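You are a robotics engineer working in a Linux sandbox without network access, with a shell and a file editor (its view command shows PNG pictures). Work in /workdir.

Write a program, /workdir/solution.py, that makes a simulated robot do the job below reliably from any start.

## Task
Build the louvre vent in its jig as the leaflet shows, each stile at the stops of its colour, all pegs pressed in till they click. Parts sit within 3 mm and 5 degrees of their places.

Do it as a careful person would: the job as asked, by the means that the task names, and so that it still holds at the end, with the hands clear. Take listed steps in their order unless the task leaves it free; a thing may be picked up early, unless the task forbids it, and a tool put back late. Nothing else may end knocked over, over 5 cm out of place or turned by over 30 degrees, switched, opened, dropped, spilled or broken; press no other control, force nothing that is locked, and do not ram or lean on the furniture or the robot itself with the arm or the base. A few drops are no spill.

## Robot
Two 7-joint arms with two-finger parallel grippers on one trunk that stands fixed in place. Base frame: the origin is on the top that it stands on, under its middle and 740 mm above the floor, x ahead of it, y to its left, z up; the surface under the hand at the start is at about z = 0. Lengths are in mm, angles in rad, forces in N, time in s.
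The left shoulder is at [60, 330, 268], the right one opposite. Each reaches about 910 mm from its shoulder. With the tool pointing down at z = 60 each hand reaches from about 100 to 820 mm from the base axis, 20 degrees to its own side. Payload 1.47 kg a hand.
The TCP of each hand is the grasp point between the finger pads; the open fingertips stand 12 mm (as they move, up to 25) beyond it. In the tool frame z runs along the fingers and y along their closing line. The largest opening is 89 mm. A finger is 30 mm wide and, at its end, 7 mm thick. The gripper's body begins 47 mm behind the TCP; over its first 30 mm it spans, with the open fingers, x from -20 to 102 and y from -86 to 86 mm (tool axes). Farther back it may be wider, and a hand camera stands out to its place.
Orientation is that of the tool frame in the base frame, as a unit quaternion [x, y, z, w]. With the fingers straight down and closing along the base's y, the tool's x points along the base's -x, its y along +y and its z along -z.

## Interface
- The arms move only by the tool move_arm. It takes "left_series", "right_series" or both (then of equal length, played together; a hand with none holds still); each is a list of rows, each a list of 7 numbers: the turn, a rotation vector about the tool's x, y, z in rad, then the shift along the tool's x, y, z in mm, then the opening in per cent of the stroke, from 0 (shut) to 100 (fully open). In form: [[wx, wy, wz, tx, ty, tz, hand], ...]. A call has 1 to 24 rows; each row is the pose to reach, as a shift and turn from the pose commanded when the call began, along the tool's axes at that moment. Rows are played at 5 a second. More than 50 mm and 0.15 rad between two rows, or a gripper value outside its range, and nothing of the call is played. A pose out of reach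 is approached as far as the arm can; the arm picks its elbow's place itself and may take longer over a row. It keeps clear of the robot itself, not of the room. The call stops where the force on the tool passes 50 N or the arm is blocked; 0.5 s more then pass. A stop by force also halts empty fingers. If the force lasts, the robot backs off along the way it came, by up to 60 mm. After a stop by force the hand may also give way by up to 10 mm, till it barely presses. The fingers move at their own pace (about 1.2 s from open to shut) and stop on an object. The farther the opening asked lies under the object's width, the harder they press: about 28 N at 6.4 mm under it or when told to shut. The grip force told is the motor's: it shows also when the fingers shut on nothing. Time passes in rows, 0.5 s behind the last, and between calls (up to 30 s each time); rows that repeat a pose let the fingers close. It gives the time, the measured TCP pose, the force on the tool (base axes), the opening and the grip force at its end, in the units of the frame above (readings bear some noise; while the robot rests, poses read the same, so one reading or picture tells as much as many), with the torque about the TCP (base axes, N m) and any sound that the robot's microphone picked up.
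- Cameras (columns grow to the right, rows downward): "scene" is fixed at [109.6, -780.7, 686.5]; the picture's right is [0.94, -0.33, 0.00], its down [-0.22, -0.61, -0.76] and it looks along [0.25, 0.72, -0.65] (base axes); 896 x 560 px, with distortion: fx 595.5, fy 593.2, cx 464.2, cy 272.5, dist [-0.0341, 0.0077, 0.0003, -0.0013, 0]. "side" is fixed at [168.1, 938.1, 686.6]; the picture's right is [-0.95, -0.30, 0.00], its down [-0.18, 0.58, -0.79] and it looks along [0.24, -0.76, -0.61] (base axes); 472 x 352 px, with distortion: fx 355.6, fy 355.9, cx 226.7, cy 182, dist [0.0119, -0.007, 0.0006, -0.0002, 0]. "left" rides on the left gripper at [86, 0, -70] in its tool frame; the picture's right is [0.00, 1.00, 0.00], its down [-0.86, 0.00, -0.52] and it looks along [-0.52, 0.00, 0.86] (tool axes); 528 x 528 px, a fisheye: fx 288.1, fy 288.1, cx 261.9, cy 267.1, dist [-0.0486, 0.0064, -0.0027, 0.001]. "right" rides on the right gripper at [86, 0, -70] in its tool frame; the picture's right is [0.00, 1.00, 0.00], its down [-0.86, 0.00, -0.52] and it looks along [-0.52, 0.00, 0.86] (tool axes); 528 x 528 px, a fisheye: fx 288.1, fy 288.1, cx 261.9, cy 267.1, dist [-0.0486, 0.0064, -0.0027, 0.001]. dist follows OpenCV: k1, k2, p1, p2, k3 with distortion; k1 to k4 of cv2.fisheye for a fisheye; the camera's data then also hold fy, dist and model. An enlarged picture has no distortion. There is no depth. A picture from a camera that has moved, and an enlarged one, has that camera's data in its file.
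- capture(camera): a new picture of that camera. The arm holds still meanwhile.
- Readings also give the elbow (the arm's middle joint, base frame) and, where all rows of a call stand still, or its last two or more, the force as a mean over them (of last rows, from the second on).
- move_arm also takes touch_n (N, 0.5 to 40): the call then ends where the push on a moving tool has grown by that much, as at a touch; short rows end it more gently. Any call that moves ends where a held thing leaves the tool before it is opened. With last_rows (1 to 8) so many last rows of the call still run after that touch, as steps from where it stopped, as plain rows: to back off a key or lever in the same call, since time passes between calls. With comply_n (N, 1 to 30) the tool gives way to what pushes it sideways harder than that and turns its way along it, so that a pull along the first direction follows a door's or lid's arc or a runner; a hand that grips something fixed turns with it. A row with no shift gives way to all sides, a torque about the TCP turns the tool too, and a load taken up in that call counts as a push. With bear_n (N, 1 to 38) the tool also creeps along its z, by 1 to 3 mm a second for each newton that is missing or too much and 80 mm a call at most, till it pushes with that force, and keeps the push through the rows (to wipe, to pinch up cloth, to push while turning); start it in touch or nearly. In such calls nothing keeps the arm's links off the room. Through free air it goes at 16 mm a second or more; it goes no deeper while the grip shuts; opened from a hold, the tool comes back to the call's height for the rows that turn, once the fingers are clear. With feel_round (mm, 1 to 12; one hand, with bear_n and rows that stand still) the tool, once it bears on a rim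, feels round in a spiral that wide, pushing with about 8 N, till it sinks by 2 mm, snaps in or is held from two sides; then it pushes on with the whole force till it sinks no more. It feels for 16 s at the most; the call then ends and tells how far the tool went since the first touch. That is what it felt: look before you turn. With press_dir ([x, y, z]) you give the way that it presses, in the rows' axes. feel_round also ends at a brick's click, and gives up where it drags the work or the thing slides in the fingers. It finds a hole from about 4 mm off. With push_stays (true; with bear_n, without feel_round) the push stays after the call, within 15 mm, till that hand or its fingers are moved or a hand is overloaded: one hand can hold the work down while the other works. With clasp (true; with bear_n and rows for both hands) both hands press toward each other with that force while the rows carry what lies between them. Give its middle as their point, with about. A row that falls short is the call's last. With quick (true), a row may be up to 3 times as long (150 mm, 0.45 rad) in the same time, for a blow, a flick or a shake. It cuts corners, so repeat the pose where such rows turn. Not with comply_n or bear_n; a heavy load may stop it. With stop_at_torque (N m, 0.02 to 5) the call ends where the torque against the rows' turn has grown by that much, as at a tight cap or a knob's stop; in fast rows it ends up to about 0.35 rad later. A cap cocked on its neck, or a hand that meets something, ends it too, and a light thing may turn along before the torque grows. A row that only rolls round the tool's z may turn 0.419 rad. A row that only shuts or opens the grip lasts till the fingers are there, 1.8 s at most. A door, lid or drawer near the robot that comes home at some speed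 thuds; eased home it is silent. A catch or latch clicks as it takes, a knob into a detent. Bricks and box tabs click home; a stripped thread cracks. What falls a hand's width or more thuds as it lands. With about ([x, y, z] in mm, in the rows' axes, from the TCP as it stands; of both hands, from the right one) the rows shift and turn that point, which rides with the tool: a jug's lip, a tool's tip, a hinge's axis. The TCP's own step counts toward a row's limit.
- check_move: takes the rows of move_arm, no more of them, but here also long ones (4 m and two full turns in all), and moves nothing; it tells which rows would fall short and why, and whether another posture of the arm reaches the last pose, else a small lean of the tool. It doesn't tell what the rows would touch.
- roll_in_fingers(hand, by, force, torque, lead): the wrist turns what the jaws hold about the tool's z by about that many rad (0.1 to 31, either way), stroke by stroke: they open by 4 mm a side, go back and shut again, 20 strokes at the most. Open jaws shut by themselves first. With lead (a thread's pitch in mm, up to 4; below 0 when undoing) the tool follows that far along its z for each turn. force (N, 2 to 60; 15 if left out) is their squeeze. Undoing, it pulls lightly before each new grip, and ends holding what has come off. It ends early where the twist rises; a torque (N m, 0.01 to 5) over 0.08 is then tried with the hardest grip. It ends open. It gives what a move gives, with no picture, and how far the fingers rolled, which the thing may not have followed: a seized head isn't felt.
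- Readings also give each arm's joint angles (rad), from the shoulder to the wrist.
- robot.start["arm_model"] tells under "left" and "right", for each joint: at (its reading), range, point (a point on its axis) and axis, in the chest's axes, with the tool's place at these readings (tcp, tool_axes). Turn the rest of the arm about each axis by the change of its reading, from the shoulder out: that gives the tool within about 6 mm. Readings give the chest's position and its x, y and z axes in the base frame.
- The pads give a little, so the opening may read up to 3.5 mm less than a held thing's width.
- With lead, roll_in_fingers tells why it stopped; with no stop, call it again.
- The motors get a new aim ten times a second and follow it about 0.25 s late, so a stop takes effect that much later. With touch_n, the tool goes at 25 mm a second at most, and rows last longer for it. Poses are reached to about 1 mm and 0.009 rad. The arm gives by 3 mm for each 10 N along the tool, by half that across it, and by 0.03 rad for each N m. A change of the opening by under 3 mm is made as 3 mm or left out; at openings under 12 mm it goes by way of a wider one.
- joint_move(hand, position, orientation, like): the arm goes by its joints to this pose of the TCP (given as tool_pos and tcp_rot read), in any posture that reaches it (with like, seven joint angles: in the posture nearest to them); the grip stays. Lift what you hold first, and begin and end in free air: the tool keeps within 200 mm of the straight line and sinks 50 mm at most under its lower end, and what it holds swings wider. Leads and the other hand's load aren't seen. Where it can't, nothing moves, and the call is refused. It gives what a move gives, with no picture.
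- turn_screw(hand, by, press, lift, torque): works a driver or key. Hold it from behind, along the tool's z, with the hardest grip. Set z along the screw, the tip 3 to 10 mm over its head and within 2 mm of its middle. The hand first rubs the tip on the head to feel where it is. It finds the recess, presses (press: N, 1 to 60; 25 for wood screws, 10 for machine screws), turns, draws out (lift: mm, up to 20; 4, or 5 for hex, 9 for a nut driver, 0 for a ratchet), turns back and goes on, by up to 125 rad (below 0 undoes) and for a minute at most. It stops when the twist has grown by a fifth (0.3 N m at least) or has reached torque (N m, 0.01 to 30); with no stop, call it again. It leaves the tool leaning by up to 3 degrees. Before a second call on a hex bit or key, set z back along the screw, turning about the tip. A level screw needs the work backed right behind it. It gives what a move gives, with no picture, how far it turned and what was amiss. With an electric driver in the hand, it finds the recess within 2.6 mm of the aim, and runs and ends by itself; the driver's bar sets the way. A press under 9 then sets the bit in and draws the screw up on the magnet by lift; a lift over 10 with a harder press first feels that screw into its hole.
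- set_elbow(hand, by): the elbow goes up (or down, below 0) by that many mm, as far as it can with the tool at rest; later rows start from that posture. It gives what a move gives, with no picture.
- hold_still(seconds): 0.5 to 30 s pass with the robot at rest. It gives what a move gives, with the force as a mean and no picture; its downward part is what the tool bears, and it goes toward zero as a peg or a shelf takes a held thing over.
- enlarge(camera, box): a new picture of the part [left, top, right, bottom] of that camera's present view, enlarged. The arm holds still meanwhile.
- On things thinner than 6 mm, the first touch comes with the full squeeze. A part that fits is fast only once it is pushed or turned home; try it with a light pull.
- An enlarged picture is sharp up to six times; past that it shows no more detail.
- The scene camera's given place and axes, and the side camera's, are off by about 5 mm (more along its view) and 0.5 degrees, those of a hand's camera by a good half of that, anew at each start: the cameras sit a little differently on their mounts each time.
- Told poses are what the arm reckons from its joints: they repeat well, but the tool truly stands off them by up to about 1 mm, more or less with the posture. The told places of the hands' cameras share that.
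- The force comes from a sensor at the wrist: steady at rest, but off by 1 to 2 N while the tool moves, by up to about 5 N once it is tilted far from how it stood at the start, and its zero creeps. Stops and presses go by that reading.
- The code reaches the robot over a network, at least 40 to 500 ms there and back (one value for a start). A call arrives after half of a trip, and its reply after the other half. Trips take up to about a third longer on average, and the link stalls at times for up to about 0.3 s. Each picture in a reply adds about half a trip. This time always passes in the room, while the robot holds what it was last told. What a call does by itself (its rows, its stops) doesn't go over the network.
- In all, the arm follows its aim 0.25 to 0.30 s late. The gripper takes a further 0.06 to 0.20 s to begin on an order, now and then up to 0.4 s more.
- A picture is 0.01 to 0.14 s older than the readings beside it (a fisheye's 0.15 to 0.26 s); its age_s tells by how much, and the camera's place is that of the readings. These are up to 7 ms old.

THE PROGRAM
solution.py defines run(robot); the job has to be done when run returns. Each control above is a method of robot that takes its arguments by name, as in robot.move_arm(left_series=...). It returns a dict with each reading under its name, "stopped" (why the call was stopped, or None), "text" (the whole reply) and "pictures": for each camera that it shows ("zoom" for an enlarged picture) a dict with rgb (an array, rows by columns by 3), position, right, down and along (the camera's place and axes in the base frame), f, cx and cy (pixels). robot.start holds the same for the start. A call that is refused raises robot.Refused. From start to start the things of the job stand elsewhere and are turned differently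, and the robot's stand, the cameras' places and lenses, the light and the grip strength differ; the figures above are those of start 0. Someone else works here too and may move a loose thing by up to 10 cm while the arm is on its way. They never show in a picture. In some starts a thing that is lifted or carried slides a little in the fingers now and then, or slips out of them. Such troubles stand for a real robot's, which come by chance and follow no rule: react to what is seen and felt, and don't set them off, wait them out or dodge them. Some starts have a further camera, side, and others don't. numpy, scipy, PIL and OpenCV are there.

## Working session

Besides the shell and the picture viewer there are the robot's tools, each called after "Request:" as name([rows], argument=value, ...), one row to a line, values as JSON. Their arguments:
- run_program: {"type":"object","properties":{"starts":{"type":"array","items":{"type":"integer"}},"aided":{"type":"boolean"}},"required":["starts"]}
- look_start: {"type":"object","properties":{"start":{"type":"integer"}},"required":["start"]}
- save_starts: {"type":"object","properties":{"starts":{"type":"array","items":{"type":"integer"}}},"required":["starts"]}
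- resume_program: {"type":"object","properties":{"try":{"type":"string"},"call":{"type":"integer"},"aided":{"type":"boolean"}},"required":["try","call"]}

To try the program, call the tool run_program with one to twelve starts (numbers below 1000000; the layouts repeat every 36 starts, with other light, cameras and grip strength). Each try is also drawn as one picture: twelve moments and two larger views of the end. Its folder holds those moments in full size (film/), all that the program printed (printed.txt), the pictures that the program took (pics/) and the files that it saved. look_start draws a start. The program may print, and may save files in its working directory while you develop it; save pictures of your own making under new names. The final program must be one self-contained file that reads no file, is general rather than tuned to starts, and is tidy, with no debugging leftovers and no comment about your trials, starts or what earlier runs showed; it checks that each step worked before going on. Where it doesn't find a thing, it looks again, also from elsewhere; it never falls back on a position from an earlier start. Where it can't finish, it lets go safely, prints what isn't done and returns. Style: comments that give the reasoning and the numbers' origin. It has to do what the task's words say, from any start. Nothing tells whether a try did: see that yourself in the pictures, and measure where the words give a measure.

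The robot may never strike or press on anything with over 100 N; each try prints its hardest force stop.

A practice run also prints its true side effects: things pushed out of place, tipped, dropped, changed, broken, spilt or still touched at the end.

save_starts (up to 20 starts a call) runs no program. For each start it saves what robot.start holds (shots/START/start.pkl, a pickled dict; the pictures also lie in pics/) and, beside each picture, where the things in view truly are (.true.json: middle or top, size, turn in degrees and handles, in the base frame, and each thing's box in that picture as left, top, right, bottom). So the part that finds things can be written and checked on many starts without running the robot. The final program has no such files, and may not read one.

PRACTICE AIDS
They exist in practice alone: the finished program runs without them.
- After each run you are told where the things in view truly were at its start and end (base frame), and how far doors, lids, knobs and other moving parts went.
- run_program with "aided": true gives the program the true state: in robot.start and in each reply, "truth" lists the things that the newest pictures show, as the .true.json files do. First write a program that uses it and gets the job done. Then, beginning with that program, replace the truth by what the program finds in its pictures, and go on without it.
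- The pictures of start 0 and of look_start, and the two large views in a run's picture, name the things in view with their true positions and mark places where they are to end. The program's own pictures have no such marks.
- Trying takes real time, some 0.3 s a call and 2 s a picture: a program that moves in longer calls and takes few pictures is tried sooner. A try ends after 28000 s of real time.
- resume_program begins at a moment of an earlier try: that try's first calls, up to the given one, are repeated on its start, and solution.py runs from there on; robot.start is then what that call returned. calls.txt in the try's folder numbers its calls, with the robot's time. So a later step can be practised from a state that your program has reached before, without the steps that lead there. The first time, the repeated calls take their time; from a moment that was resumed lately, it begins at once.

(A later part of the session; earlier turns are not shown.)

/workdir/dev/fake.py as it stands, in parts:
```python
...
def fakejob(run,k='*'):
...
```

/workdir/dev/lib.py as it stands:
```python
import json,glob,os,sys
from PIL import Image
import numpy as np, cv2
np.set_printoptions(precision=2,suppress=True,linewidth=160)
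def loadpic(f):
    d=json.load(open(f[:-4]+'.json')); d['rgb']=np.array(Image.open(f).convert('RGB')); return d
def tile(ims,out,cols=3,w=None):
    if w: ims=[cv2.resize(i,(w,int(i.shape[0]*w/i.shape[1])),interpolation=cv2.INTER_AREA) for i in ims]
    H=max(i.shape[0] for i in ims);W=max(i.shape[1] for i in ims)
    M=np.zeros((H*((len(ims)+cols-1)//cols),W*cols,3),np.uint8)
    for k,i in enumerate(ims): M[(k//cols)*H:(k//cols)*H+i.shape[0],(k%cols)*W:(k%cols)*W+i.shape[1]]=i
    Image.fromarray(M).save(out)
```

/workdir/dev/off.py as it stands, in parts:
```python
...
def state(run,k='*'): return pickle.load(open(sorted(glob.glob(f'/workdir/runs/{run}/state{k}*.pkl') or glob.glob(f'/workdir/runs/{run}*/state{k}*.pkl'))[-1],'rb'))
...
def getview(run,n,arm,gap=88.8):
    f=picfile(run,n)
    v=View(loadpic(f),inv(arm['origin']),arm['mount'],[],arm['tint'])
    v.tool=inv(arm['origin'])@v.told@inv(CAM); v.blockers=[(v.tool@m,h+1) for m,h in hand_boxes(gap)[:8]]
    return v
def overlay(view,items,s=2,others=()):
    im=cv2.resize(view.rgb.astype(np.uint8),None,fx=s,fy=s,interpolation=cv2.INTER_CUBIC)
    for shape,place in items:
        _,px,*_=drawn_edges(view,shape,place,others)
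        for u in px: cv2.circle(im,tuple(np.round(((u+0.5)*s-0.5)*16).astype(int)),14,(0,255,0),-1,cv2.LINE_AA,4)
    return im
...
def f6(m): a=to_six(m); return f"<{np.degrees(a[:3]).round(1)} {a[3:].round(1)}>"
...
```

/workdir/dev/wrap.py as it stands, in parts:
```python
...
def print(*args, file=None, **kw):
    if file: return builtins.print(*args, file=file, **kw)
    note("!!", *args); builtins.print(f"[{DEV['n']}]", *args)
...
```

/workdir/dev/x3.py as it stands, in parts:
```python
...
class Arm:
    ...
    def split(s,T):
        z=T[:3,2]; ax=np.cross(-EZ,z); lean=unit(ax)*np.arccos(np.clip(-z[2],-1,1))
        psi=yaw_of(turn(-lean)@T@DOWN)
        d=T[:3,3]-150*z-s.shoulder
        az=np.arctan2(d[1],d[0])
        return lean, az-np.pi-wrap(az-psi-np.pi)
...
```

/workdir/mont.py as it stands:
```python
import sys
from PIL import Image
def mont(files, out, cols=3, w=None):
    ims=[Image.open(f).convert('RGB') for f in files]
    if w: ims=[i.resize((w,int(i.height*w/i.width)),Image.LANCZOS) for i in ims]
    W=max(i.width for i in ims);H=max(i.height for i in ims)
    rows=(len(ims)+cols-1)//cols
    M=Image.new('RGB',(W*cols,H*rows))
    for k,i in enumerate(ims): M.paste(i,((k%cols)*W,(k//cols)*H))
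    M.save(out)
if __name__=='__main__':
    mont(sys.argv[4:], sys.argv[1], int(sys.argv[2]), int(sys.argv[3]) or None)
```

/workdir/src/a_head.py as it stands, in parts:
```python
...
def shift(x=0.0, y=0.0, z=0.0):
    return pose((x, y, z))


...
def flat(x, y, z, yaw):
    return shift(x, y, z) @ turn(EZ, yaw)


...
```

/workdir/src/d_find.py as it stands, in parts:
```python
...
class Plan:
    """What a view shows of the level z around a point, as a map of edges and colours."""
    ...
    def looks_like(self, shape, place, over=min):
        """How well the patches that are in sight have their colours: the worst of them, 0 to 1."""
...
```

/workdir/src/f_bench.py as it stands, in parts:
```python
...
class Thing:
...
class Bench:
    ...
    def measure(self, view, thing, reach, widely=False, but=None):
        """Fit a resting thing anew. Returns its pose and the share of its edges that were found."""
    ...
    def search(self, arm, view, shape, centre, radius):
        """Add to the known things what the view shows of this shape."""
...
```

```bash
cd /workdir/runs; echo "--9"; awk '/===== 4 red/,0' 018_start9/notes.txt | grep -v cand | cut -c1-150 | head -24; for s in 0 2; do echo "--$s";  awk '/===== 4 red/,/===== 5/' 018_start$s/notes.txt | grep -v cand | cut -c1-150 | head -14; done; echo --5; awk '/===== 5 blue/,/===== 6/' 018_start5/notes.txt | grep -v cand | cut -c1-150 | head -12; grep -h -E "^(9[2-6]) " 018_start0/log.txt | cut -c1-260
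```

```text
--9
[84] ===== 4 red stile 133s
[86] take <[-180.    0.    0.] [ 0.  -0.  42.5]> (32, 46, np.float64(0.0))
[90] confirm red stile left 0.89 <[-0.6  0.   0.1] [-0.3 -0.3  0.2]>
[90]       true-est take [-0.2 -1.2 -0.1]
[92] confirm red stile left 0.85 <[-0.1  0.1 -0. ] [-0.3 -0.5  0.4]>
[92]       true-est take [ 0.1 -0.7 -0.4]
[96] !! red stile: the red stile slipped out of the fingers
[101] fallen red stile <[ -3.7 -10.7 107.7] [-35.5 -25.2   3.6]> 0.49 1 False
[101] fallen red stile <[ -7.3  -7.6 107.5] [-38.5 -27.   24.2]> 0.59 0 False
[101] fallen red stile <[60.2 81.2 83.6] [-56.9 -33.1  29.4]> 0.60 0 False
[101] fallen red stile <[62.3 80.6 85.9] [-63.7 -12.8  30.7]> 0.44 0 False
[101] fallen red stile <[-71.6  49.3 -61.4] [-56.5 -35.1  17.6]> 0.47 1 False
[101] fallen red stile <[-76.9  56.5 -51.7] [-59.8 -36.4  30.7]> 0.53 0 False
[101] fallen red stile <[-67.8 -67.4  71.1] [-78.   42.6  51.5]> 0.49 0 False
[105] fallen red stile <[ -3.1 -19.6 175.1] [  7.5 207.7  21.8]> 0.42 1 False
[105] fallen red stile <[-0.5  0.8 -2.5] [  5.3 205.8  46.7]> 0.42 0 False
[105] fallen red stile <[-87.7  72.8 -37.5] [-63.8 -31.6  12.1]> 0.54 1 False
[105] fallen red stile <[-64.6 -62.7  74.6] [-74.6  83.7  85.5]> 0.60 0 False
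[105] !! red stile: no hand can bring the red stile to its place
[105] !! red stile: no hand can bring the red stile to its place
[109] !! red stile: no hand can bring the red stile to its place
[109] !! red stile: no hand can bring the red stile to its place
[111] !! red stile: no hand can bring the red stile to its place
[111] !! red stile: no hand can bring the red stile to its place
--0
[89] ===== 4 red stile 136s
[91] take <[-180.    0.    0.] [ 0.  -0.  42.5]> (32, 46, np.float64(0.0))
[94] confirm red stile left 0.84 <[-0.6 -0.1  0.1] [-0.3  0.4  0.2]>
[94]       true-est take [-0.1 -1.7 -0.3]
[96] !! red stile: the red stile did not come between the fingers
[100] confirm blue stile left 0.78 <[-3.   0.2  0.1] [-0.3 -0.8 -0.8]>
[100]       true-est take [-0.3 -0.9  0.3]
[102] take <[-180.    0.    0.] [-60.   -0.   42.5]> (32, 46, np.float64(2.0))
[105] confirm red stile left 0.86 <[-0.1  0.  -0.1] [-0.3 -0.7  0.2]>
[105]       true-est take [ 0.4 -1.2 -0.2]
[107] confirm red stile left 0.83 <[-0.  -0.1 -0. ] [ 0.2 -0.2  0.1]>
[107]       true-est take [ 0.3 -1.  -0.3]
[112] held 0.74 <[ 0.3  0.4 -0.2] [-1.   0.1  0. ]>
[112] sight 0.80 <[-0.1 -0.  -0. ] [-0.2 -0.7  0.2]>
--2
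[84] ===== 4 red stile 147s
[86] take <[-180.    0.    0.] [ 0.  -0.  42.5]> (32, 46, np.float64(0.0))
[90] confirm red stile left 0.87 <[-0.5  0.2  0.1] [-1.3 -0.5  0. ]>
[90]       true-est take [0.7 1.  0.2]
[92] !! red stile: the red stile did not come between the fingers
[96] confirm blue stile left 0.86 <[-3.2 -0.   0.2] [-1.2 -2.4  0.6]>
[96]       true-est take [1.4 0.5 0.4]
[98] take <[-180.    0.    0.] [-30.   -0.   42.5]> (32, 46, np.float64(1.0))
[101] confirm red stile left 0.89 <[-0.1  0.2 -0. ] [-0.1 -0.5 -0.2]>
[101]       true-est take [ 0.8  1.  -0. ]
[103] confirm red stile left 0.82 <[-0.1  0.1  0. ] [-0.1  0.1  0.2]>
[103]       true-est take [ 0.9  0.9 -0.2]
[108] held 0.77 <[ 0.   0.1 -0. ] [ 0.9 -0.9 -0.2]>
[108] sight 0.81 <[0. 0. 0.] [-0.3 -0.3  0.2]>
--5
[112] ===== 5 blue stile 152s
[116] take <[-180.    0.    0.] [60.  -0.  42.5]> (32, 46, np.float64(2.0))
[119] confirm blue stile right 0.74 <[-2.7 -0.3 -0.3] [ 0.7 -1.3  0.5]>
[119]       true-est take [-0.2 -1.8 -0.5]
[121] confirm blue stile right 0.15 <[-0.3 -0.  -0. ] [ 1.  -0.1  0.8]>
[122] !! blue stile: the blue stile did not come between the fingers
[126] confirm rail right 0.79 <[ 0.4 -0.1  0. ] [ 0.4 -0.1 -1. ]>
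[126]       true-est take [ 0.8 -0.9 -0.7]
[128] take <[-180.    0.    0.] [ 0.  -0.  42.5]> (32, 46, np.float64(0.0))
[131] confirm blue stile right 0.79 <[-0.4 -0.4 -0.1] [0.7 0.3 0.2]>
[131]       true-est take [ 0.3 -1.6  0. ]
[133] confirm blue stile right 0.81 <[-0.2  0.1  0.1] [-0.5 -0.5 -0.1]>
92 check_move left {'left_series': 2} 0.2s every row is in reach
93 move_arm left {'left_series': 15} 2.2s 119.4 [ 382.4 -179.5  112.5] [ 0.2 -0.4  0.1] 45.5 [ 0.59  0.64  0.54  1.57 -0.37  1.05  1.18] None
94 capture None {'camera': 'left'} 0.8s
95 move_arm left {'left_series': 4, 'touch_n': 6} 3.1s 123.0 [ 382.6 -178.5   62. ] [0.7 0.5 1.5] 45.5 [ 0.6   0.7   0.51  1.64 -0.41  0.91  1.2 ] stopped in row 3 (left hand): the force on the tool changed by as much as was asked; the commanded pose now lies 
96 move_arm left {'left_series': 2} 1.1s 124.0 [ 382.6 -177.   113.3] [ 0.  -0.4 -0.3] 45.5 [ 0.58  0.63  0.53  1.59 -0.36  1.03  1.17] None
```

```bash
cd /workdir; grep -h -E "^(91) " runs/018_start2/log.txt | cut -c1-200;  grep -h -E "^(120) " runs/018_start5/log.txt | cut -c1-200; python3 mont.py /tmp/a.png 3 500 runs/018_start0/o0094_take.jpg runs/018_start5/o0121_take.jpg runs/018_start9/o0101_fallen.jpg; ls runs/018_start9/*fallen*; ls runs/018_start5/film | tr '\n' ' '; grep -n "blocked\|outside" runs/018_start[25]/log.txt | cut -c1-250
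```

```text
91 move_arm left {'left_series': 4, 'touch_n': 6} 3.4s 151.9 [ 328.6 -200.1   63.2] [-0.2  0.   0.6] 46.7 [ 0.76  0.65  0.41  1.67 -0.33  0.89  1.31] stopped in row 3 (left hand): the force on the too
120 move_arm right {'right_series': 4, 'touch_n': 6} 2.9s 142.7 [ 468.2 -262.5   43.1] [-0.1  0.4 -0.2] 45.9 [0.15 0.16 0.   2.46 0.09 0.51 0.1 ] None
runs/018_start9/o0105_fallen.jpg
00_0s.png 01_28s.png 02_56s.png 03_83s.png 04_105s.png 05_135s.png 06_161s.png 07_205s.png 08_261s.png 09_328s.png 10_412s.png 11_507s.png runs/018_start2/log.txt:475:475 move_arm right {'right_series': 20} 3.2s 845.1 [ 241.1 -579.8  325.4] [-0.2 -0.1  0.5] 89.0 [-2.52  1.24  2.37  2.2  -0.78  1.93  0.92] stopped in row 20 (right hand): the arm was blocked; the commanded pose is now the
runs/018_start2/log.txt:519:519 move_arm right {'right_series': 20} 3.1s 930.5 [ 446.5 -311.5  107.4] [0.1 0.2 0.3] 25.9 [-1.73  0.79  1.53  2.44 -0.34  0.83 -0.99] stopped in row 15 (right hand): the arm was blocked (forearm on something outside); t
runs/018_start2/log.txt:546:546 move_arm right {'right_series': 24} 3.3s 988.9 [ 345.8 -291.9  107.7] [ 0.2 -0.2  0.4] 20.8 [-1.81  0.86  1.71  2.54 -0.47  1.16 -0.59] stopped in row 20 (right hand): the arm was blocked (forearm on something outside)
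runs/018_start2/log.txt:575:575 move_arm right {'right_series': 24} 2.6s 1045.4 [ 281.3 -515.   257.8] [ 0.2 -0.1  0.7] 25.9 [-2.52  0.93  2.17  2.28 -0.53  1.72 -0.13] stopped in row 12 (right hand): the arm was blocked (forearm on something outside
runs/018_start2/log.txt:579:579 move_arm right {'right_series': 22} 1.5s 1050.3 [ 287.6 -500.1  245.8] [0.1 0.  0.5] 20.8 [-2.48  0.9   2.13  2.29 -0.5   1.7  -0.3 ] stopped in row 4 (right hand): the arm was blocked (forearm on something outside); t
runs/018_start5/log.txt:225:225 move_arm right {'right_series': 18} 2.1s 300.9 [ 288.6 -253.5  265.9] [ 0.1 -0.7 -0.1] 88.8 [-1.9   1.11  2.55  2.58 -0.52  1.58  1.43] stopped in row 11 (right hand): the arm was blocked (forearm on something outside)
runs/018_start5/log.txt:228:228 move_arm right {'right_series': 10} 1.9s 305.4 [ 243.2 -597.3  325.7] [ 0.2  0.6 -0.1] 88.8 [-2.67  1.06  2.32  2.17 -0.7   1.8   0.78] stopped in row 10 (right hand): the arm was blocked; the commanded pose is now theTraceback (most recent call last):
  File "/workdir/mont.py", line 12, in <module>
    mont(sys.argv[4:], sys.argv[1], int(sys.argv[2]), int(sys.argv[3]) or None)
    ~~~~^^^^^^^^^^^^^^^^^^^^^^^^^^^^^^^^^^^^^^^^^^^^^^^^^^^^^^^^^^^^^^^^^^^^^^^
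  File "/workdir/mont.py", line 4, in mont
    ims=[Image.open(f).convert('RGB') for f in files]
         ~~~~~~~~~~^^^
    fp = builtins.open(filename, "rb")
FileNotFoundError: [Errno 2] No such file or directory: 'runs/018_start9/o0101_fallen.jpg'
```

View /tmp/a.png

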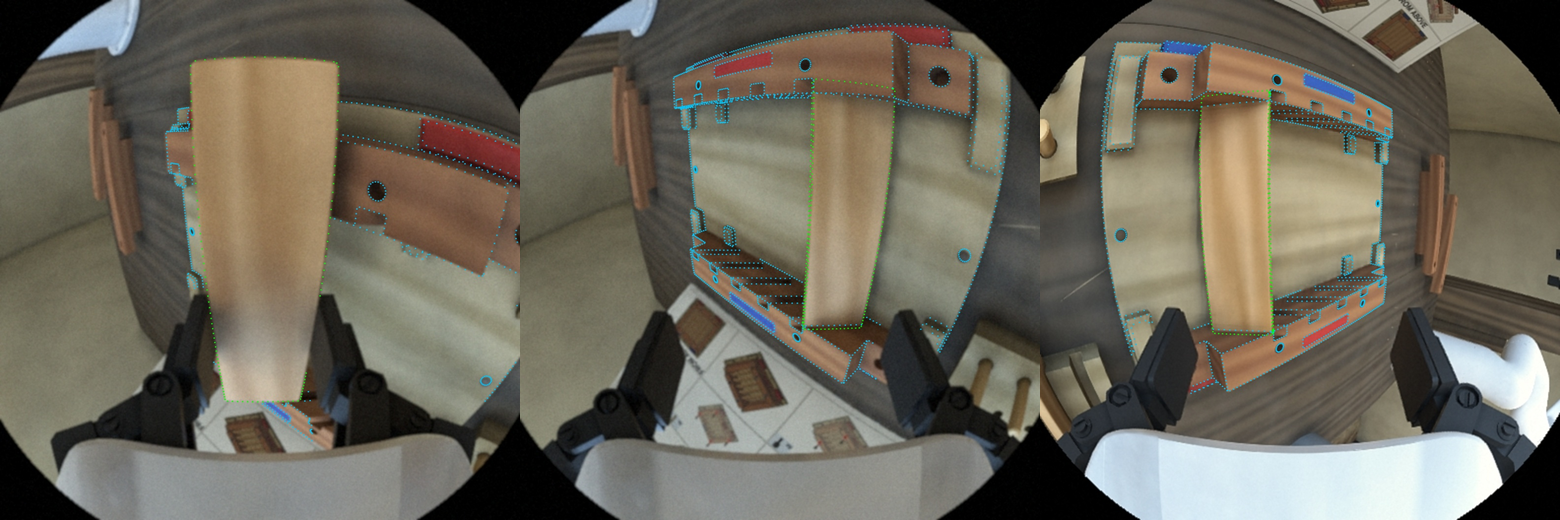

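```bash
cd /workdir; grep -h -E "^(106|108) " runs/018_start0/log.txt | cut -c1-170;  grep -h -E "^(102|104) " runs/018_start2/log.txt | cut -c1-170; grep -h -E "^(132) " runs/018_start5/log.txt | cut -c1-170; grep -h -E "^(95) " runs/018_start0/log.txt | cut -c170-900; python3 mont.py /tmp/a.png 3 500 runs/018_start0/o0094_take.jpg runs/018_start5/o0121_take.jpg runs/018_start9/o0105_fallen.jpg
```

```text
106 move_arm left {'left_series': 4, 'touch_n': 6} 2.2s 134.6 [ 294.1 -184.5   42.6] [0.3 0.  0. ] 46.0 [ 0.68  0.64  0.53  1.81 -0.43  0.81  1.39] None
108 move_arm left {'left_series': 1} 1.6s 136.4 [ 294.1 -184.6   42.8] [ 0.6 -0.2  0.2] 32.0 [ 0.68  0.64  0.53  1.81 -0.43  0.81  1.39] None {'left_mean force': [0.34, -
102 move_arm left {'left_series': 4, 'touch_n': 6} 2.4s 168.8 [ 245.  -170.5   41.6] [ 0.  -0.3 -0.1] 46.4 [ 0.81  0.53  0.43  1.96 -0.32  0.73  1.45] None
104 move_arm left {'left_series': 1} 1.8s 171.4 [ 245.  -170.4   41.8] [-0.2 -0.1  0. ] 32.0 [ 0.81  0.53  0.43  1.96 -0.32  0.73  1.45] None {'left_mean force': [0.02, -
132 move_arm right {'right_series': 4, 'touch_n': 6} 2.2s 153.0 [ 431.7 -178.1   43.2] [0. 0. 0.] 45.5 [ 0.23  0.13  0.15  2.5  -0.02  0.5   0.4 ] None
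 hand): the force on the tool changed by as much as was asked; the commanded pose now lies on the row's line, as far along as the tool got {'stopped in row 3 (left hand)': "the force on the tool changed by as much as was asked; the commanded pose now lies on the row's line, as far along as the tool got"}
```

View /tmp/a.png

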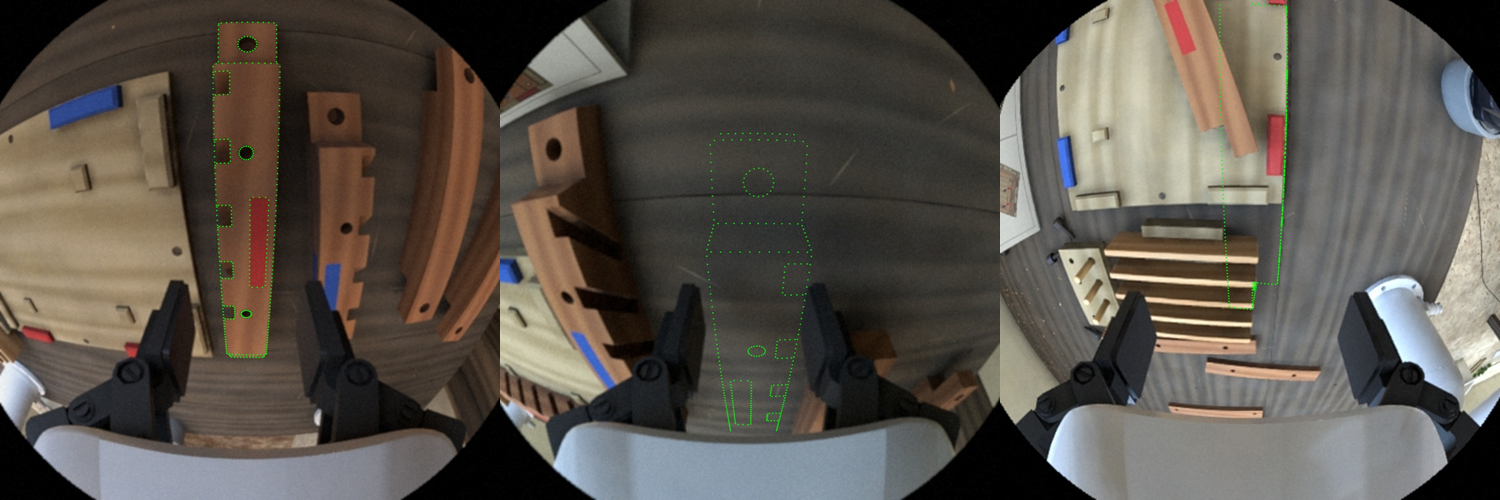

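```bash
cd /workdir; cat dev/off.py dev/fake.py; sed -n 1,130p src/d_find.py
```

```text
# offline helpers: load the sources, views with a run's calibration
import sys; sys.path.insert(0,'/workdir/dev')
from lib import *
import pickle
def note(*a): print(*a)
def show(*a): pass
for _f in sorted(glob.glob('/workdir/src/*.py')): exec(compile(open(_f).read(),_f,'exec'))
CAM=pose((86,0,-70),np.array([[0,1,0],[-0.8558,0,-0.5173],[-0.5173,0,0.8558]]).T)
def state(run,k='*'): return pickle.load(open(sorted(glob.glob(f'/workdir/runs/{run}/state{k}*.pkl') or glob.glob(f'/workdir/runs/{run}*/state{k}*.pkl'))[-1],'rb'))
def picfile(run,n):
    d=sorted(glob.glob(f'/workdir/runs/{run}*'))[0]
    if not os.path.exists(d+'/log.txt'): return glob.glob(f'{d}/pics/{n:03d}_*.png')[0]
    ns=[int(l.split()[0]) for l in open(d+'/log.txt') if l.split()[1] in ('capture','enlarge')]
    fs=sorted(glob.glob(d+'/pics/*.png'),key=lambda f:int(os.path.basename(f).split('_')[0]))
    return fs[len(fs)-len(ns):][ns.index(n)]
def getview(run,n,arm,gap=88.8):
    f=picfile(run,n)
    v=View(loadpic(f),inv(arm['origin']),arm['mount'],[],arm['tint'])
    v.tool=inv(arm['origin'])@v.told@inv(CAM); v.blockers=[(v.tool@m,h+1) for m,h in hand_boxes(gap)[:8]]
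    return v
def overlay(view,items,s=2,others=()):
    im=cv2.resize(view.rgb.astype(np.uint8),None,fx=s,fy=s,interpolation=cv2.INTER_CUBIC)
    for shape,place in items:
        _,px,*_=drawn_edges(view,shape,place,others)
        for u in px: cv2.circle(im,tuple(np.round(((u+0.5)*s-0.5)*16).astype(int)),14,(0,255,0),-1,cv2.LINE_AA,4)
    return im
import re
SH={s.name:s for s in list(globals().values()) if isinstance(s,Shape)}
def p6(t):
    v=np.array([float(x) for x in re.findall(r'-?\d+\.?\d*(?:e-?\d+)?',t)][:6]); v[:3]=np.radians(v[:3]); return from_six(v)
def f6(m): a=to_six(m); return f"<{np.degrees(a[:3]).round(1)} {a[3:].round(1)}>"
def events(run):
    d=sorted(glob.glob(f'/workdir/runs/{run}*'))[0]; st=state(run); arms={a['side']:a for a in st['arms']}
    for l in open(d+'/notes.txt'):
        m=re.match(r'\[(\d+)\] (\w+) (.*)',l)
        if not m: continue
        n,kind,rest=int(m[1]),m[2],m[3]
        if kind=='take': grip=p6(rest); wd=[float(x) for x in re.findall(r'\d+\.?\d*',rest[rest.index('>'):].replace('float64',''))]
        if kind=='confirm':
            m=re.match(r'(.*) (left|right) ',rest); shape,side=SH[m[1]],m[2]
        if kind in('confirm','held'): yield n,kind,shape,arms[side],grip,wd,rest
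from off import *
def fakejob(run,k='*'):
    st=state(run,k)
    class R:
        start=dict(st['start'], text='', pictures={s: dict(p, rgb=np.zeros((528, 528, 3), np.uint8) + 60) for s, p in zip(('right', 'left'), st['first'])})
    job=Job(R())
    job.back=st.get('back',385); job.arms=[a for a in job.both if a.side in st.get('working',('left','right'))]
    for arm,d in zip(job.both,st['arms']):
        vars(arm).update(d); arm.reaches=lambda poses:True
        if arm.side==st['active']: job.active=arm
    job.use=lambda arm:None
    for name,d in st['things']:
        t=Thing(SH[name],None); vars(t).update(d); job.things.append(t)
    return job

# ---------------------------------------------------------------------------------------------
# Finding: a picture is laid flat at the height of a part's top, and searched for that top
# ---------------------------------------------------------------------------------------------

def bench_tint(rgb):
    """The bench's colour in a picture from above it: that of the darker third of the middle."""
    pixels = np.asarray(rgb, float)[40:280, 100:430].reshape(-1, 3)
    return np.median(pixels[pixels.sum(1) <= np.percentile(pixels.sum(1), 35)], axis=0)


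def ramp(values, zero, one):
    return np.clip((values - zero) / (one - zero), 0, 1)


class Plan:
    """What a view shows of the level z around a point, as a map of edges and colours."""

    BEARINGS = 12

    def __init__(self, view, centre, radius, z, grain):
        self.z, self.grain, self.eye = z, grain, view.eye - (*centre[:2], 0)
        ticks = np.arange(-radius, radius, grain)
        self.corner = np.array(centre[:2], float) - radius
        x, y = np.meshgrid(ticks + centre[0], ticks + centre[1], indexing="ij")
        points = np.stack([x, y, 0 * x + z], -1)
        self.seen = view.sees(points)
        fine = view.focal[0] * grain / max(view.eye[2] - z, 50)      # picture pixels to a cell
        self.rgb = view.sample(cv2.GaussianBlur(view.rgb, (0, 0), max(0.4 * fine, 0.3)), view.pixels(points))
        self.colours = self.colour_maps(view.tint)

    def colour_maps(self, tint):
        """How well each cell has each colour. Ratios to the bench's take out the camera's cast."""
        red, green, blue = np.moveaxis(np.log((cv2.GaussianBlur(self.rgb, (0, 0), 0.8) + 2) / tint), -1, 0)
        warm, yellow, light = red - green, green - blue, (red + green + blue) / 3

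        def disc(size):
            return cv2.getStructuringElement(cv2.MORPH_ELLIPSE, (int(size / self.grain) | 1,) * 2)

        floor = np.percentile(light[self.seen], 20) if self.seen.any() else 0
        # The bench's own brightness near each cell: a mean over the cells that are about as dark.
        bench = (self.seen & (np.abs(light - floor) < 0.35)).astype(np.float32)
        total, weight = (cv2.GaussianBlur(values, (0, 0), 20 / self.grain) for values in (light * bench, bench))
        shade = (total + 0.01 * floor) / (weight + 0.01) - light
        maps = {
            "red": ramp(warm, 0.4, 0.6),
            "blue": ramp(yellow, -0.25, -0.45),
            "brown": ramp(warm, 0.09, 0.17) * ramp(warm, 0.6, 0.45) * ramp(yellow, 0.0, 0.08),
            "tan": ramp(warm, 0.13, 0.07) * ramp(yellow, -0.02, 0.05) * ramp(light - floor, 0.2, 0.45),
            "pale": ramp(warm, 0.3, 0.22) * ramp(yellow, 0.04, 0.13) * ramp(light - floor, 0.4, 0.7),
            "white": ramp(yellow, 0.06, 0.0) * ramp(yellow, -0.4, -0.3) * ramp(light - floor, 0.3, 0.6),
            "bench": ramp(light - floor, 0.45, 0.3),
            "dark": ramp(cv2.morphologyEx(light, cv2.MORPH_BLACKHAT, disc(16)), 0.1, 0.3),
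            # A black peg has a highlight along its middle, so its flanks and shadow count for it.
            "black": cv2.dilate(ramp(shade, 0.03, 0.2) * ramp(warm, 0.2, 0.1) * ramp(yellow, -0.45, -0.3), disc(12)),
        }
        return {name: (values * self.seen).astype(np.float32) for name, values in maps.items()}

    def edge_maps(self):
        """For each bearing of an edge's normal, how strong such an edge is in or next to a cell."""
        log = cv2.GaussianBlur(np.log(self.rgb + 25), (0, 0), 0.8)
        dx, dy = np.gradient(log, axis=(0, 1))
        xx, xy, yy = (dx * dx).sum(-1), (dx * dy).sum(-1), (dy * dy).sum(-1)
        inner = ndimage.binary_erosion(self.seen, iterations=3)
        maps = []
        for angle in np.arange(self.BEARINGS) * np.pi / self.BEARINGS:
            power = np.maximum((xx - yy) * np.cos(2 * angle) + 2 * xy * np.sin(2 * angle), 0)
            strength = (power / (power + 0.06 ** 2) * inner).astype(np.float32)
            maps.append(cv2.GaussianBlur(cv2.dilate(strength, np.ones((2, 2))), (0, 0), 0.8))
        return maps

    def cells(self, points):
        return np.round((points[..., :2] - self.corner) / self.grain).astype(int)

    def outline(self, shape, place):
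        """The shape's edges near this level, as the eye would see them in the middle of the plan:
        where they fall on the level, and the bearings of their normals."""
        points, tangents = shape.edges(apply(inv(place), self.eye))
        ends = apply(place, np.array([points, points + tangents]))
        ends = ends[:, (np.abs(ends[0, :, 2] - self.z) < 9.5) & (np.abs(ends[1, :, 2] - ends[0, :, 2]) < 0.8)]
        rays = ends[:, ::max(1, ends.shape[1] // 70)] - self.eye
        points, ahead = self.eye + rays * (self.z - self.eye[2]) / rays[..., 2:]
        normals = np.arctan2(*(ahead - points).T[1::-1]) + np.pi / 2
        return points, np.round(normals / np.pi * self.BEARINGS).astype(int) % self.BEARINGS

    def patches(self, shape, place):
        """The shape's patches that lie near this level."""
        patches = [(colour, apply(place, spots)) for colour, spots in shape.patches]
        return [(colour, spots) for colour, spots in patches if abs(spots[:, 2].mean() - self.z) < 12]

    def search(self, shape, rest, yaw_step):
        """Places of a shape that lies as in the pose rest but for x, y and yaw, the likeliest first."""
        patches = [(colour, spots[::1 + len(spots) // 8]) for colour, spots in self.patches(shape, rest)]
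        size, pad = len(self.seen), int((shape.radius + 40) / self.grain)
        edges = [np.pad(values, pad) for values in self.edge_maps()]
        colours = {colour: np.pad(self.colours[colour], pad) for colour, _ in patches}

        def mean_over(maps, spots):
            total = np.zeros((size, size), np.float32)
            for values, (i, j) in zip(maps, np.round(spots[:, :2] / self.grain).astype(int) + pad):
                total += values[i:i + size, j:j + size]
            return total / max(len(spots), 1)

        best, best_yaw = np.zeros((size, size), np.float32), np.zeros((size, size))
        upright = shape.symmetric and abs(rest[2, 2]) > 0.9
        for yaw in np.arange(0, np.pi if upright else 2 * np.pi, yaw_step):
            spin = turn(EZ, yaw)
            points, bearings = self.outline(shape, spin @ rest)
            score = mean_over([edges[k] for k in bearings], points)
            score *= 0.1 + sum(mean_over(itertools.repeat(colours[colour]), apply(spin, spots))
                               for colour, spots in patches) / max(len(patches), 1)
            best_yaw[score > best] = yaw
            best = np.maximum(best, score)
        body = shape.body(2.0)
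        while best.max() > 0.12:
            i, j = np.unravel_index(best.argmax(), best.shape)
            place = flat(*(self.corner + self.grain * np.array([i, j])), 0, best_yaw[i, j]) @ rest
            yield place
            for a, b in np.unique(np.vstack([self.cells(apply(place, body)), (i, j)]), axis=0):
                best[max(a - 2, 0):max(a + 3, 0), max(b - 2, 0):max(b + 3, 0)] = 0

    def looks_like(self, shape, place, over=min):
        """How well the patches that are in sight have their colours: the worst of them, 0 to 1."""
        patches, marks = self.patches(shape, place), []
        for colour, spots in patches:
            i, j = np.clip(self.cells(spots), 0, len(self.seen) - 1).T
            if self.seen[i, j].mean() > 0.5:
                marks.append(self.colours[colour][i, j][self.seen[i, j]].mean())
        return over(marks) if len(marks) > 0.45 * len(patches) else 0.0
```

```bash
cd /workdir/dev; cat > t1.py <<'EOF'
from fake import *
np.set_printoptions(precision=2,suppress=True,linewidth=200)
run='018_start9'; job=fakejob(run,'04'); st=state(run,'04')
job.things=[t for t in job.things if t.shape is not RED_STILE]
side=[l.split("'")[3] for l in open(f'/workdir/runs/{run}/log.txt') if l.startswith('101 ')][0]
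arm=[a for a in st['arms'] if a['side']==side][0]
v=getview(run,101,arm)
print(v.eye)
for level in (0,12,24):
    plan=Plan(v,(-40,-60),260,level+40,2.0)
    for g in itertools.islice(plan.search(RED_STILE,shift(z=level),0.04),2):
        t=Thing(RED_STILE,g); t.views=[v]
        p,s=job.measure(v,t,6.0); print(level,f6(g),f6(p),s,plan.looks_like(RED_STILE,p))
true=flat(-38,-28,12,np.radians(-72))
cv2.imwrite('/tmp/a.png',np.hstack([overlay(v,[(RED_STILE,true)],1.5),cv2.resize(Plan(v,(-40,-60),200,52,1.0).rgb,(792,792))])[...,::-1].astype(np.uint8))
EOF
python3 t1.py
```

```text
[-88.45 -56.14 274.53]
0 <[  0.    0.  107.7] [-38. -26.   0.]> <[ -4.9  -9.9 107.7] [-35.5 -25.9   4.9]> 0.49148726568494594 0.0
0 <[  0.    0.  103.1] [-68. -18.   0.]> <[ -3.2  -5.7 102.7] [-65.7 -18.1   0.6]> 0.2749626637076052 0.0
12 <[  0.   0. 110.] [-40. -26.  12.]> <[ -7.5  -7.4 107.4] [-38.3 -27.2  23.2]> 0.5851588808251262 0.030387308
12 <[  0.    0.  103.1] [-70. -18.  12.]> <[  5.8   0.5 104.2] [-72.7 -17.3   8.1]> 0.24661924167499508 0.0
24 <[  0.    0.  103.1] [-46. -30.  24.]> <[  1.6 -12.  106.7] [-42.1 -29.7  36.4]> 0.3369578923789114 0.0
24 <[  0.    0.  116.9] [-82.  -8.  24.]> <[  1.5  -3.9 117. ] [-81.1  -7.2  26.9]> 0.1935130027440991 0.0
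```

View /tmp/a.png

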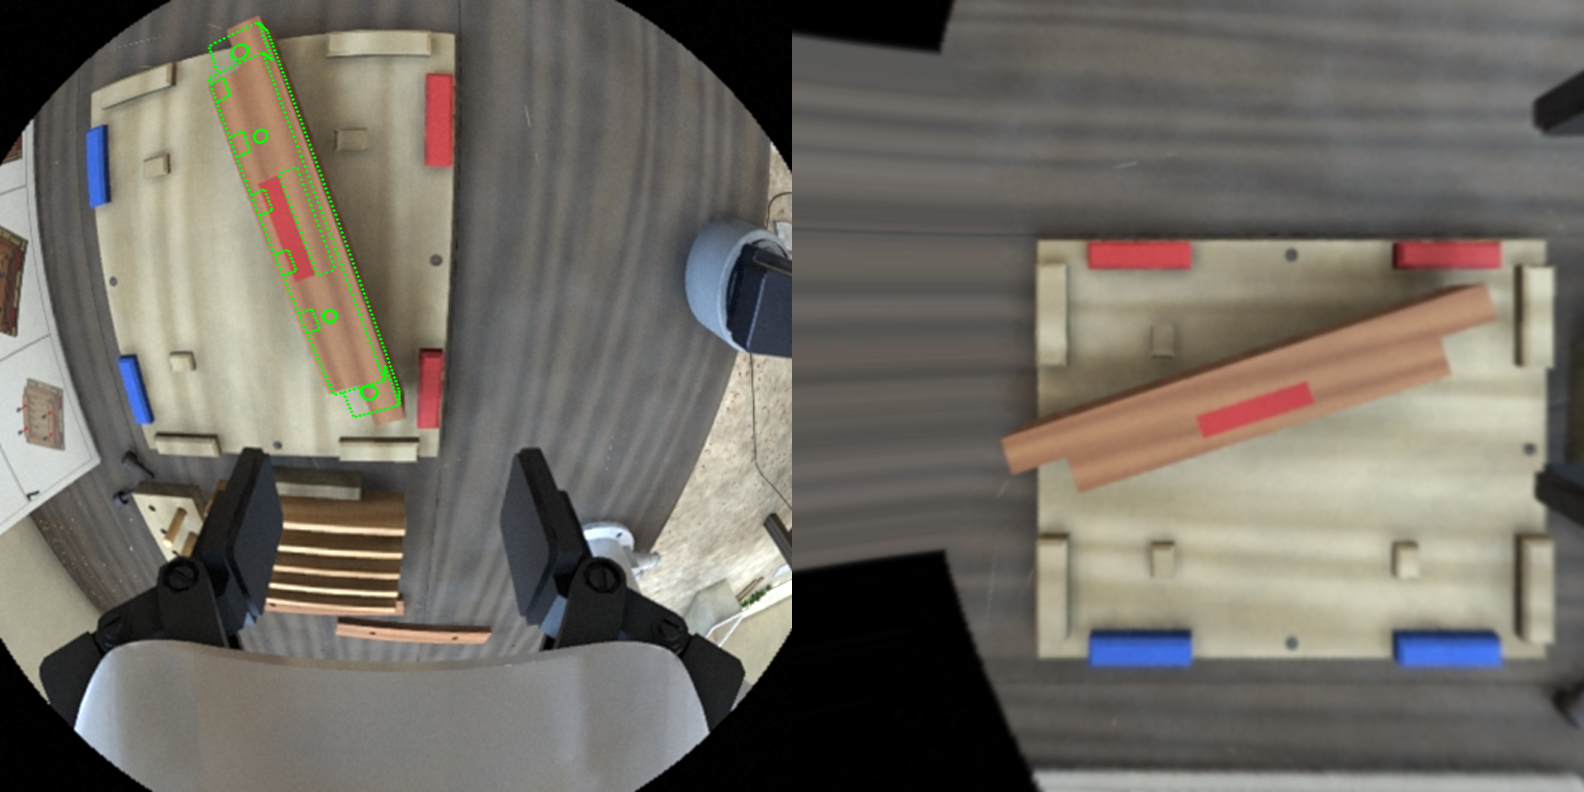

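```bash
cd /workdir/runs; python3 - <<'EOF'
import re
for run,a,b in (('018_start5',213,230),('018_start2',459,478)):
  for l in open(run+'/log.txt'):
    w=l.split()
    if a<=int(w[0])<=b and w[1] not in('check_move','capture','enlarge'):
        v=re.findall(r'\[([-\d. e]+)\]',l)
        print(w[0],w[1],w[2],'|',v[-3] if len(v)>2 else l[:200],'|',v[-1] if v else '', re.findall(r"'like': \[.*?\]",l), 'BLOCK' if 'blocked' in l else '')
EOF
python3 - <<'EOF'
import pickle
st=pickle.load(open('/workdir/runs/018_start5/state00_0.pkl','rb'))['start']
import numpy as np
m=st['arm_model']['right']
for k in range(7): print(np.round(m['range'][k],2), np.round(m['at'][k],2), np.round(m['point'][k]), np.round(m['axis'][k],2))
print(st['right_joint angles'],st['right_elbow'],st['right_tool_pos'])
EOF
```

```text
213 move_arm left | 352.8  14.5  91.6 | -1.68 -0.68  2.62  1.69 -0.14  1.54  0.97 [] 
215 move_arm left | 237.9 607.1 329.9 | -2.36  1.36  2.37  2.11 -0.91  2.09  1.02 [] 
216 set_elbow left | 238.2 606.8 330.3 | -3.05  0.79  2.41  2.19 -0.49  1.59  0.52 [] 
217 joint_move left | 238.3 607.2 329.9 |  0.27 -0.9  -0.79  2.18 -0.6   1.67  0.63 ["'like': [1.0013968354023237, 0, 0, 2.0, 0, 1.5, -0.0009297171586357678]"] 
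218 joint_move right |  238.3 -607.5  329.9 | -1.   -0.51  0.    2.22  0.    1.43 -0.01 ["'like': [-0.9984150037615435, 0, 0, 2.0, 0, 1.5, 0.003022732154885688]"] 
221 move_arm right | 332.7  87.3 200.4 | -0.89 -0.75  1.58  1.92  0.78  1.31  0.45 [] 
222 set_elbow right | 333.   86.9 200.9 | -1.18 -0.22  2.1   1.97  0.22  1.06  0.83 [] 
225 move_arm right |  288.6 -253.5  265.9 | -1.9   1.11  2.55  2.58 -0.52  1.58  1.43 [] BLOCK
226 set_elbow right |  288.8 -250.2  268.2 | -2.61  0.87  2.98  2.61 -0.1   1.38  0.93 [] 
228 move_arm right |  243.2 -597.3  325.7 | -2.67  1.06  2.32  2.17 -0.7   1.8   0.78 [] BLOCK
229 set_elbow right |  243.1 -597.3  325.6 | -2.98  0.82  2.39  2.2  -0.51  1.61  0.55 [] 
459 move_arm left | 372.1 229.6  89.  |  0.48 -0.34 -0.31  2.91  1.    0.4  -1.86 [] 
461 move_arm left | 239.1 607.9 329.3 | -0.86 -0.5  -0.11  2.22 -0.05  1.43  0.05 [] 
462 joint_move left | 239.1 608.  329.2 |  0.27 -0.9  -0.8   2.17 -0.59  1.67  0.63 ["'like': [1.001253036306749, 0, 0, 2.0, 0, 1.5, -0.005039812125086751]"] 
463 joint_move right |  238.5 -607.5  329.5 | -1.   -0.51  0.    2.22 -0.    1.42  0.   ["'like': [-0.9971079624929584, 0, 0, 2.0, 0, 1.5, 0.0019290605037980413]"] 
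466 move_arm right | 371.9 161.6 202.1 | -1.29 -0.7   1.99  1.57  0.66  1.3   0.08 [] 
467 set_elbow right | 371.7 161.3 202.6 | -1.66 -0.45  2.55  1.6   0.27  1.17  0.32 [] 
469 move_arm right | 371.5 160.8 199.7 | -1.65 -0.46  2.54  1.59  0.27  1.17  0.31 [] 
475 move_arm right |  241.1 -579.8  325.4 | -2.52  1.24  2.37  2.2  -0.78  1.93  0.92 [] BLOCK
476 set_elbow right |  241.2 -579.7  325.4 | -3.04  0.84  2.46  2.25 -0.48  1.6   0.54 [] 
478 move_arm right |  238.  -607.3  329.5 | -2.94  0.85  2.37  2.18 -0.55  1.63  0.58 [] 
[-3.05  3.05] 0.47 [  60. -330.    0.] [0. 0. 1.]
[-2.02  2.06] -0.05 [  60. -330.    0.] [-0.45  0.89  0.  ]
[-3.05  3.05] 0.07 [  47. -337.  293.] [-0.04 -0.02  1.  ]
[-0.05  3.16] 2.02 [  92. -310.  295.] [-0.52  0.86 -0.  ]
[-3.05  3.05] 0.0 [ 388. -132.  233.] [ 0.79  0.47 -0.39]
[-1.66  3.11] 1.17 [ 388. -132.  233.] [-0.51  0.86 -0.  ]
[-3.05  3.05] -2.6 [453. -92. 136.] [ 0.  0. -1.]
[0.469, -0.051, 0.073, 2.021, 0.003, 1.171, -2.602] [92.0, -310.0, 562.9] [453.6, -92.4, 254.5]
```

```bash
cd /workdir; python3 mont.py /tmp/a.png 2 640 runs/018_start5/film/08_261s.png runs/018_start5/film/09_328s.png runs/018_start2/film/09_*.png runs/018_start2/film/00_0s.png; python3 - <<'EOF'
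import pickle,numpy as np
st=pickle.load(open('/workdir/runs/018_start5/state00_0.pkl','rb'))['start']
m=st['arm_model']['left']
for k in range(7): print(np.round(m['at'][k],2), np.round(m['point'][k]), np.round(m['axis'][k],2))
print(m['tcp'],m['tool_axes'])
EOF
```

```text
1.34 [ 60. 330.   0.] [ 0.  0. -1.]
-0.56 [ 60. 330.   0.] [0.97 0.23 0.  ]
-0.83 [ 24. 481. 249.] [ 0.12 -0.51 -0.85]
2.25 [ 69. 460. 268.] [ 0.51  0.76 -0.39]
-0.41 [355. 258. 247.] [-0.74  0.63  0.26]
1.31 [355. 258. 247.] [0.65 0.76 0.  ]
-2.44 [413. 209. 150.] [ 0. -0.  1.]
[412.8, 208.6, 0.6] [[-1.0, -0.0006, 0.0], [-0.0006, 1.0, 0.0004], [0.0, 0.0004, -1.0]]
```

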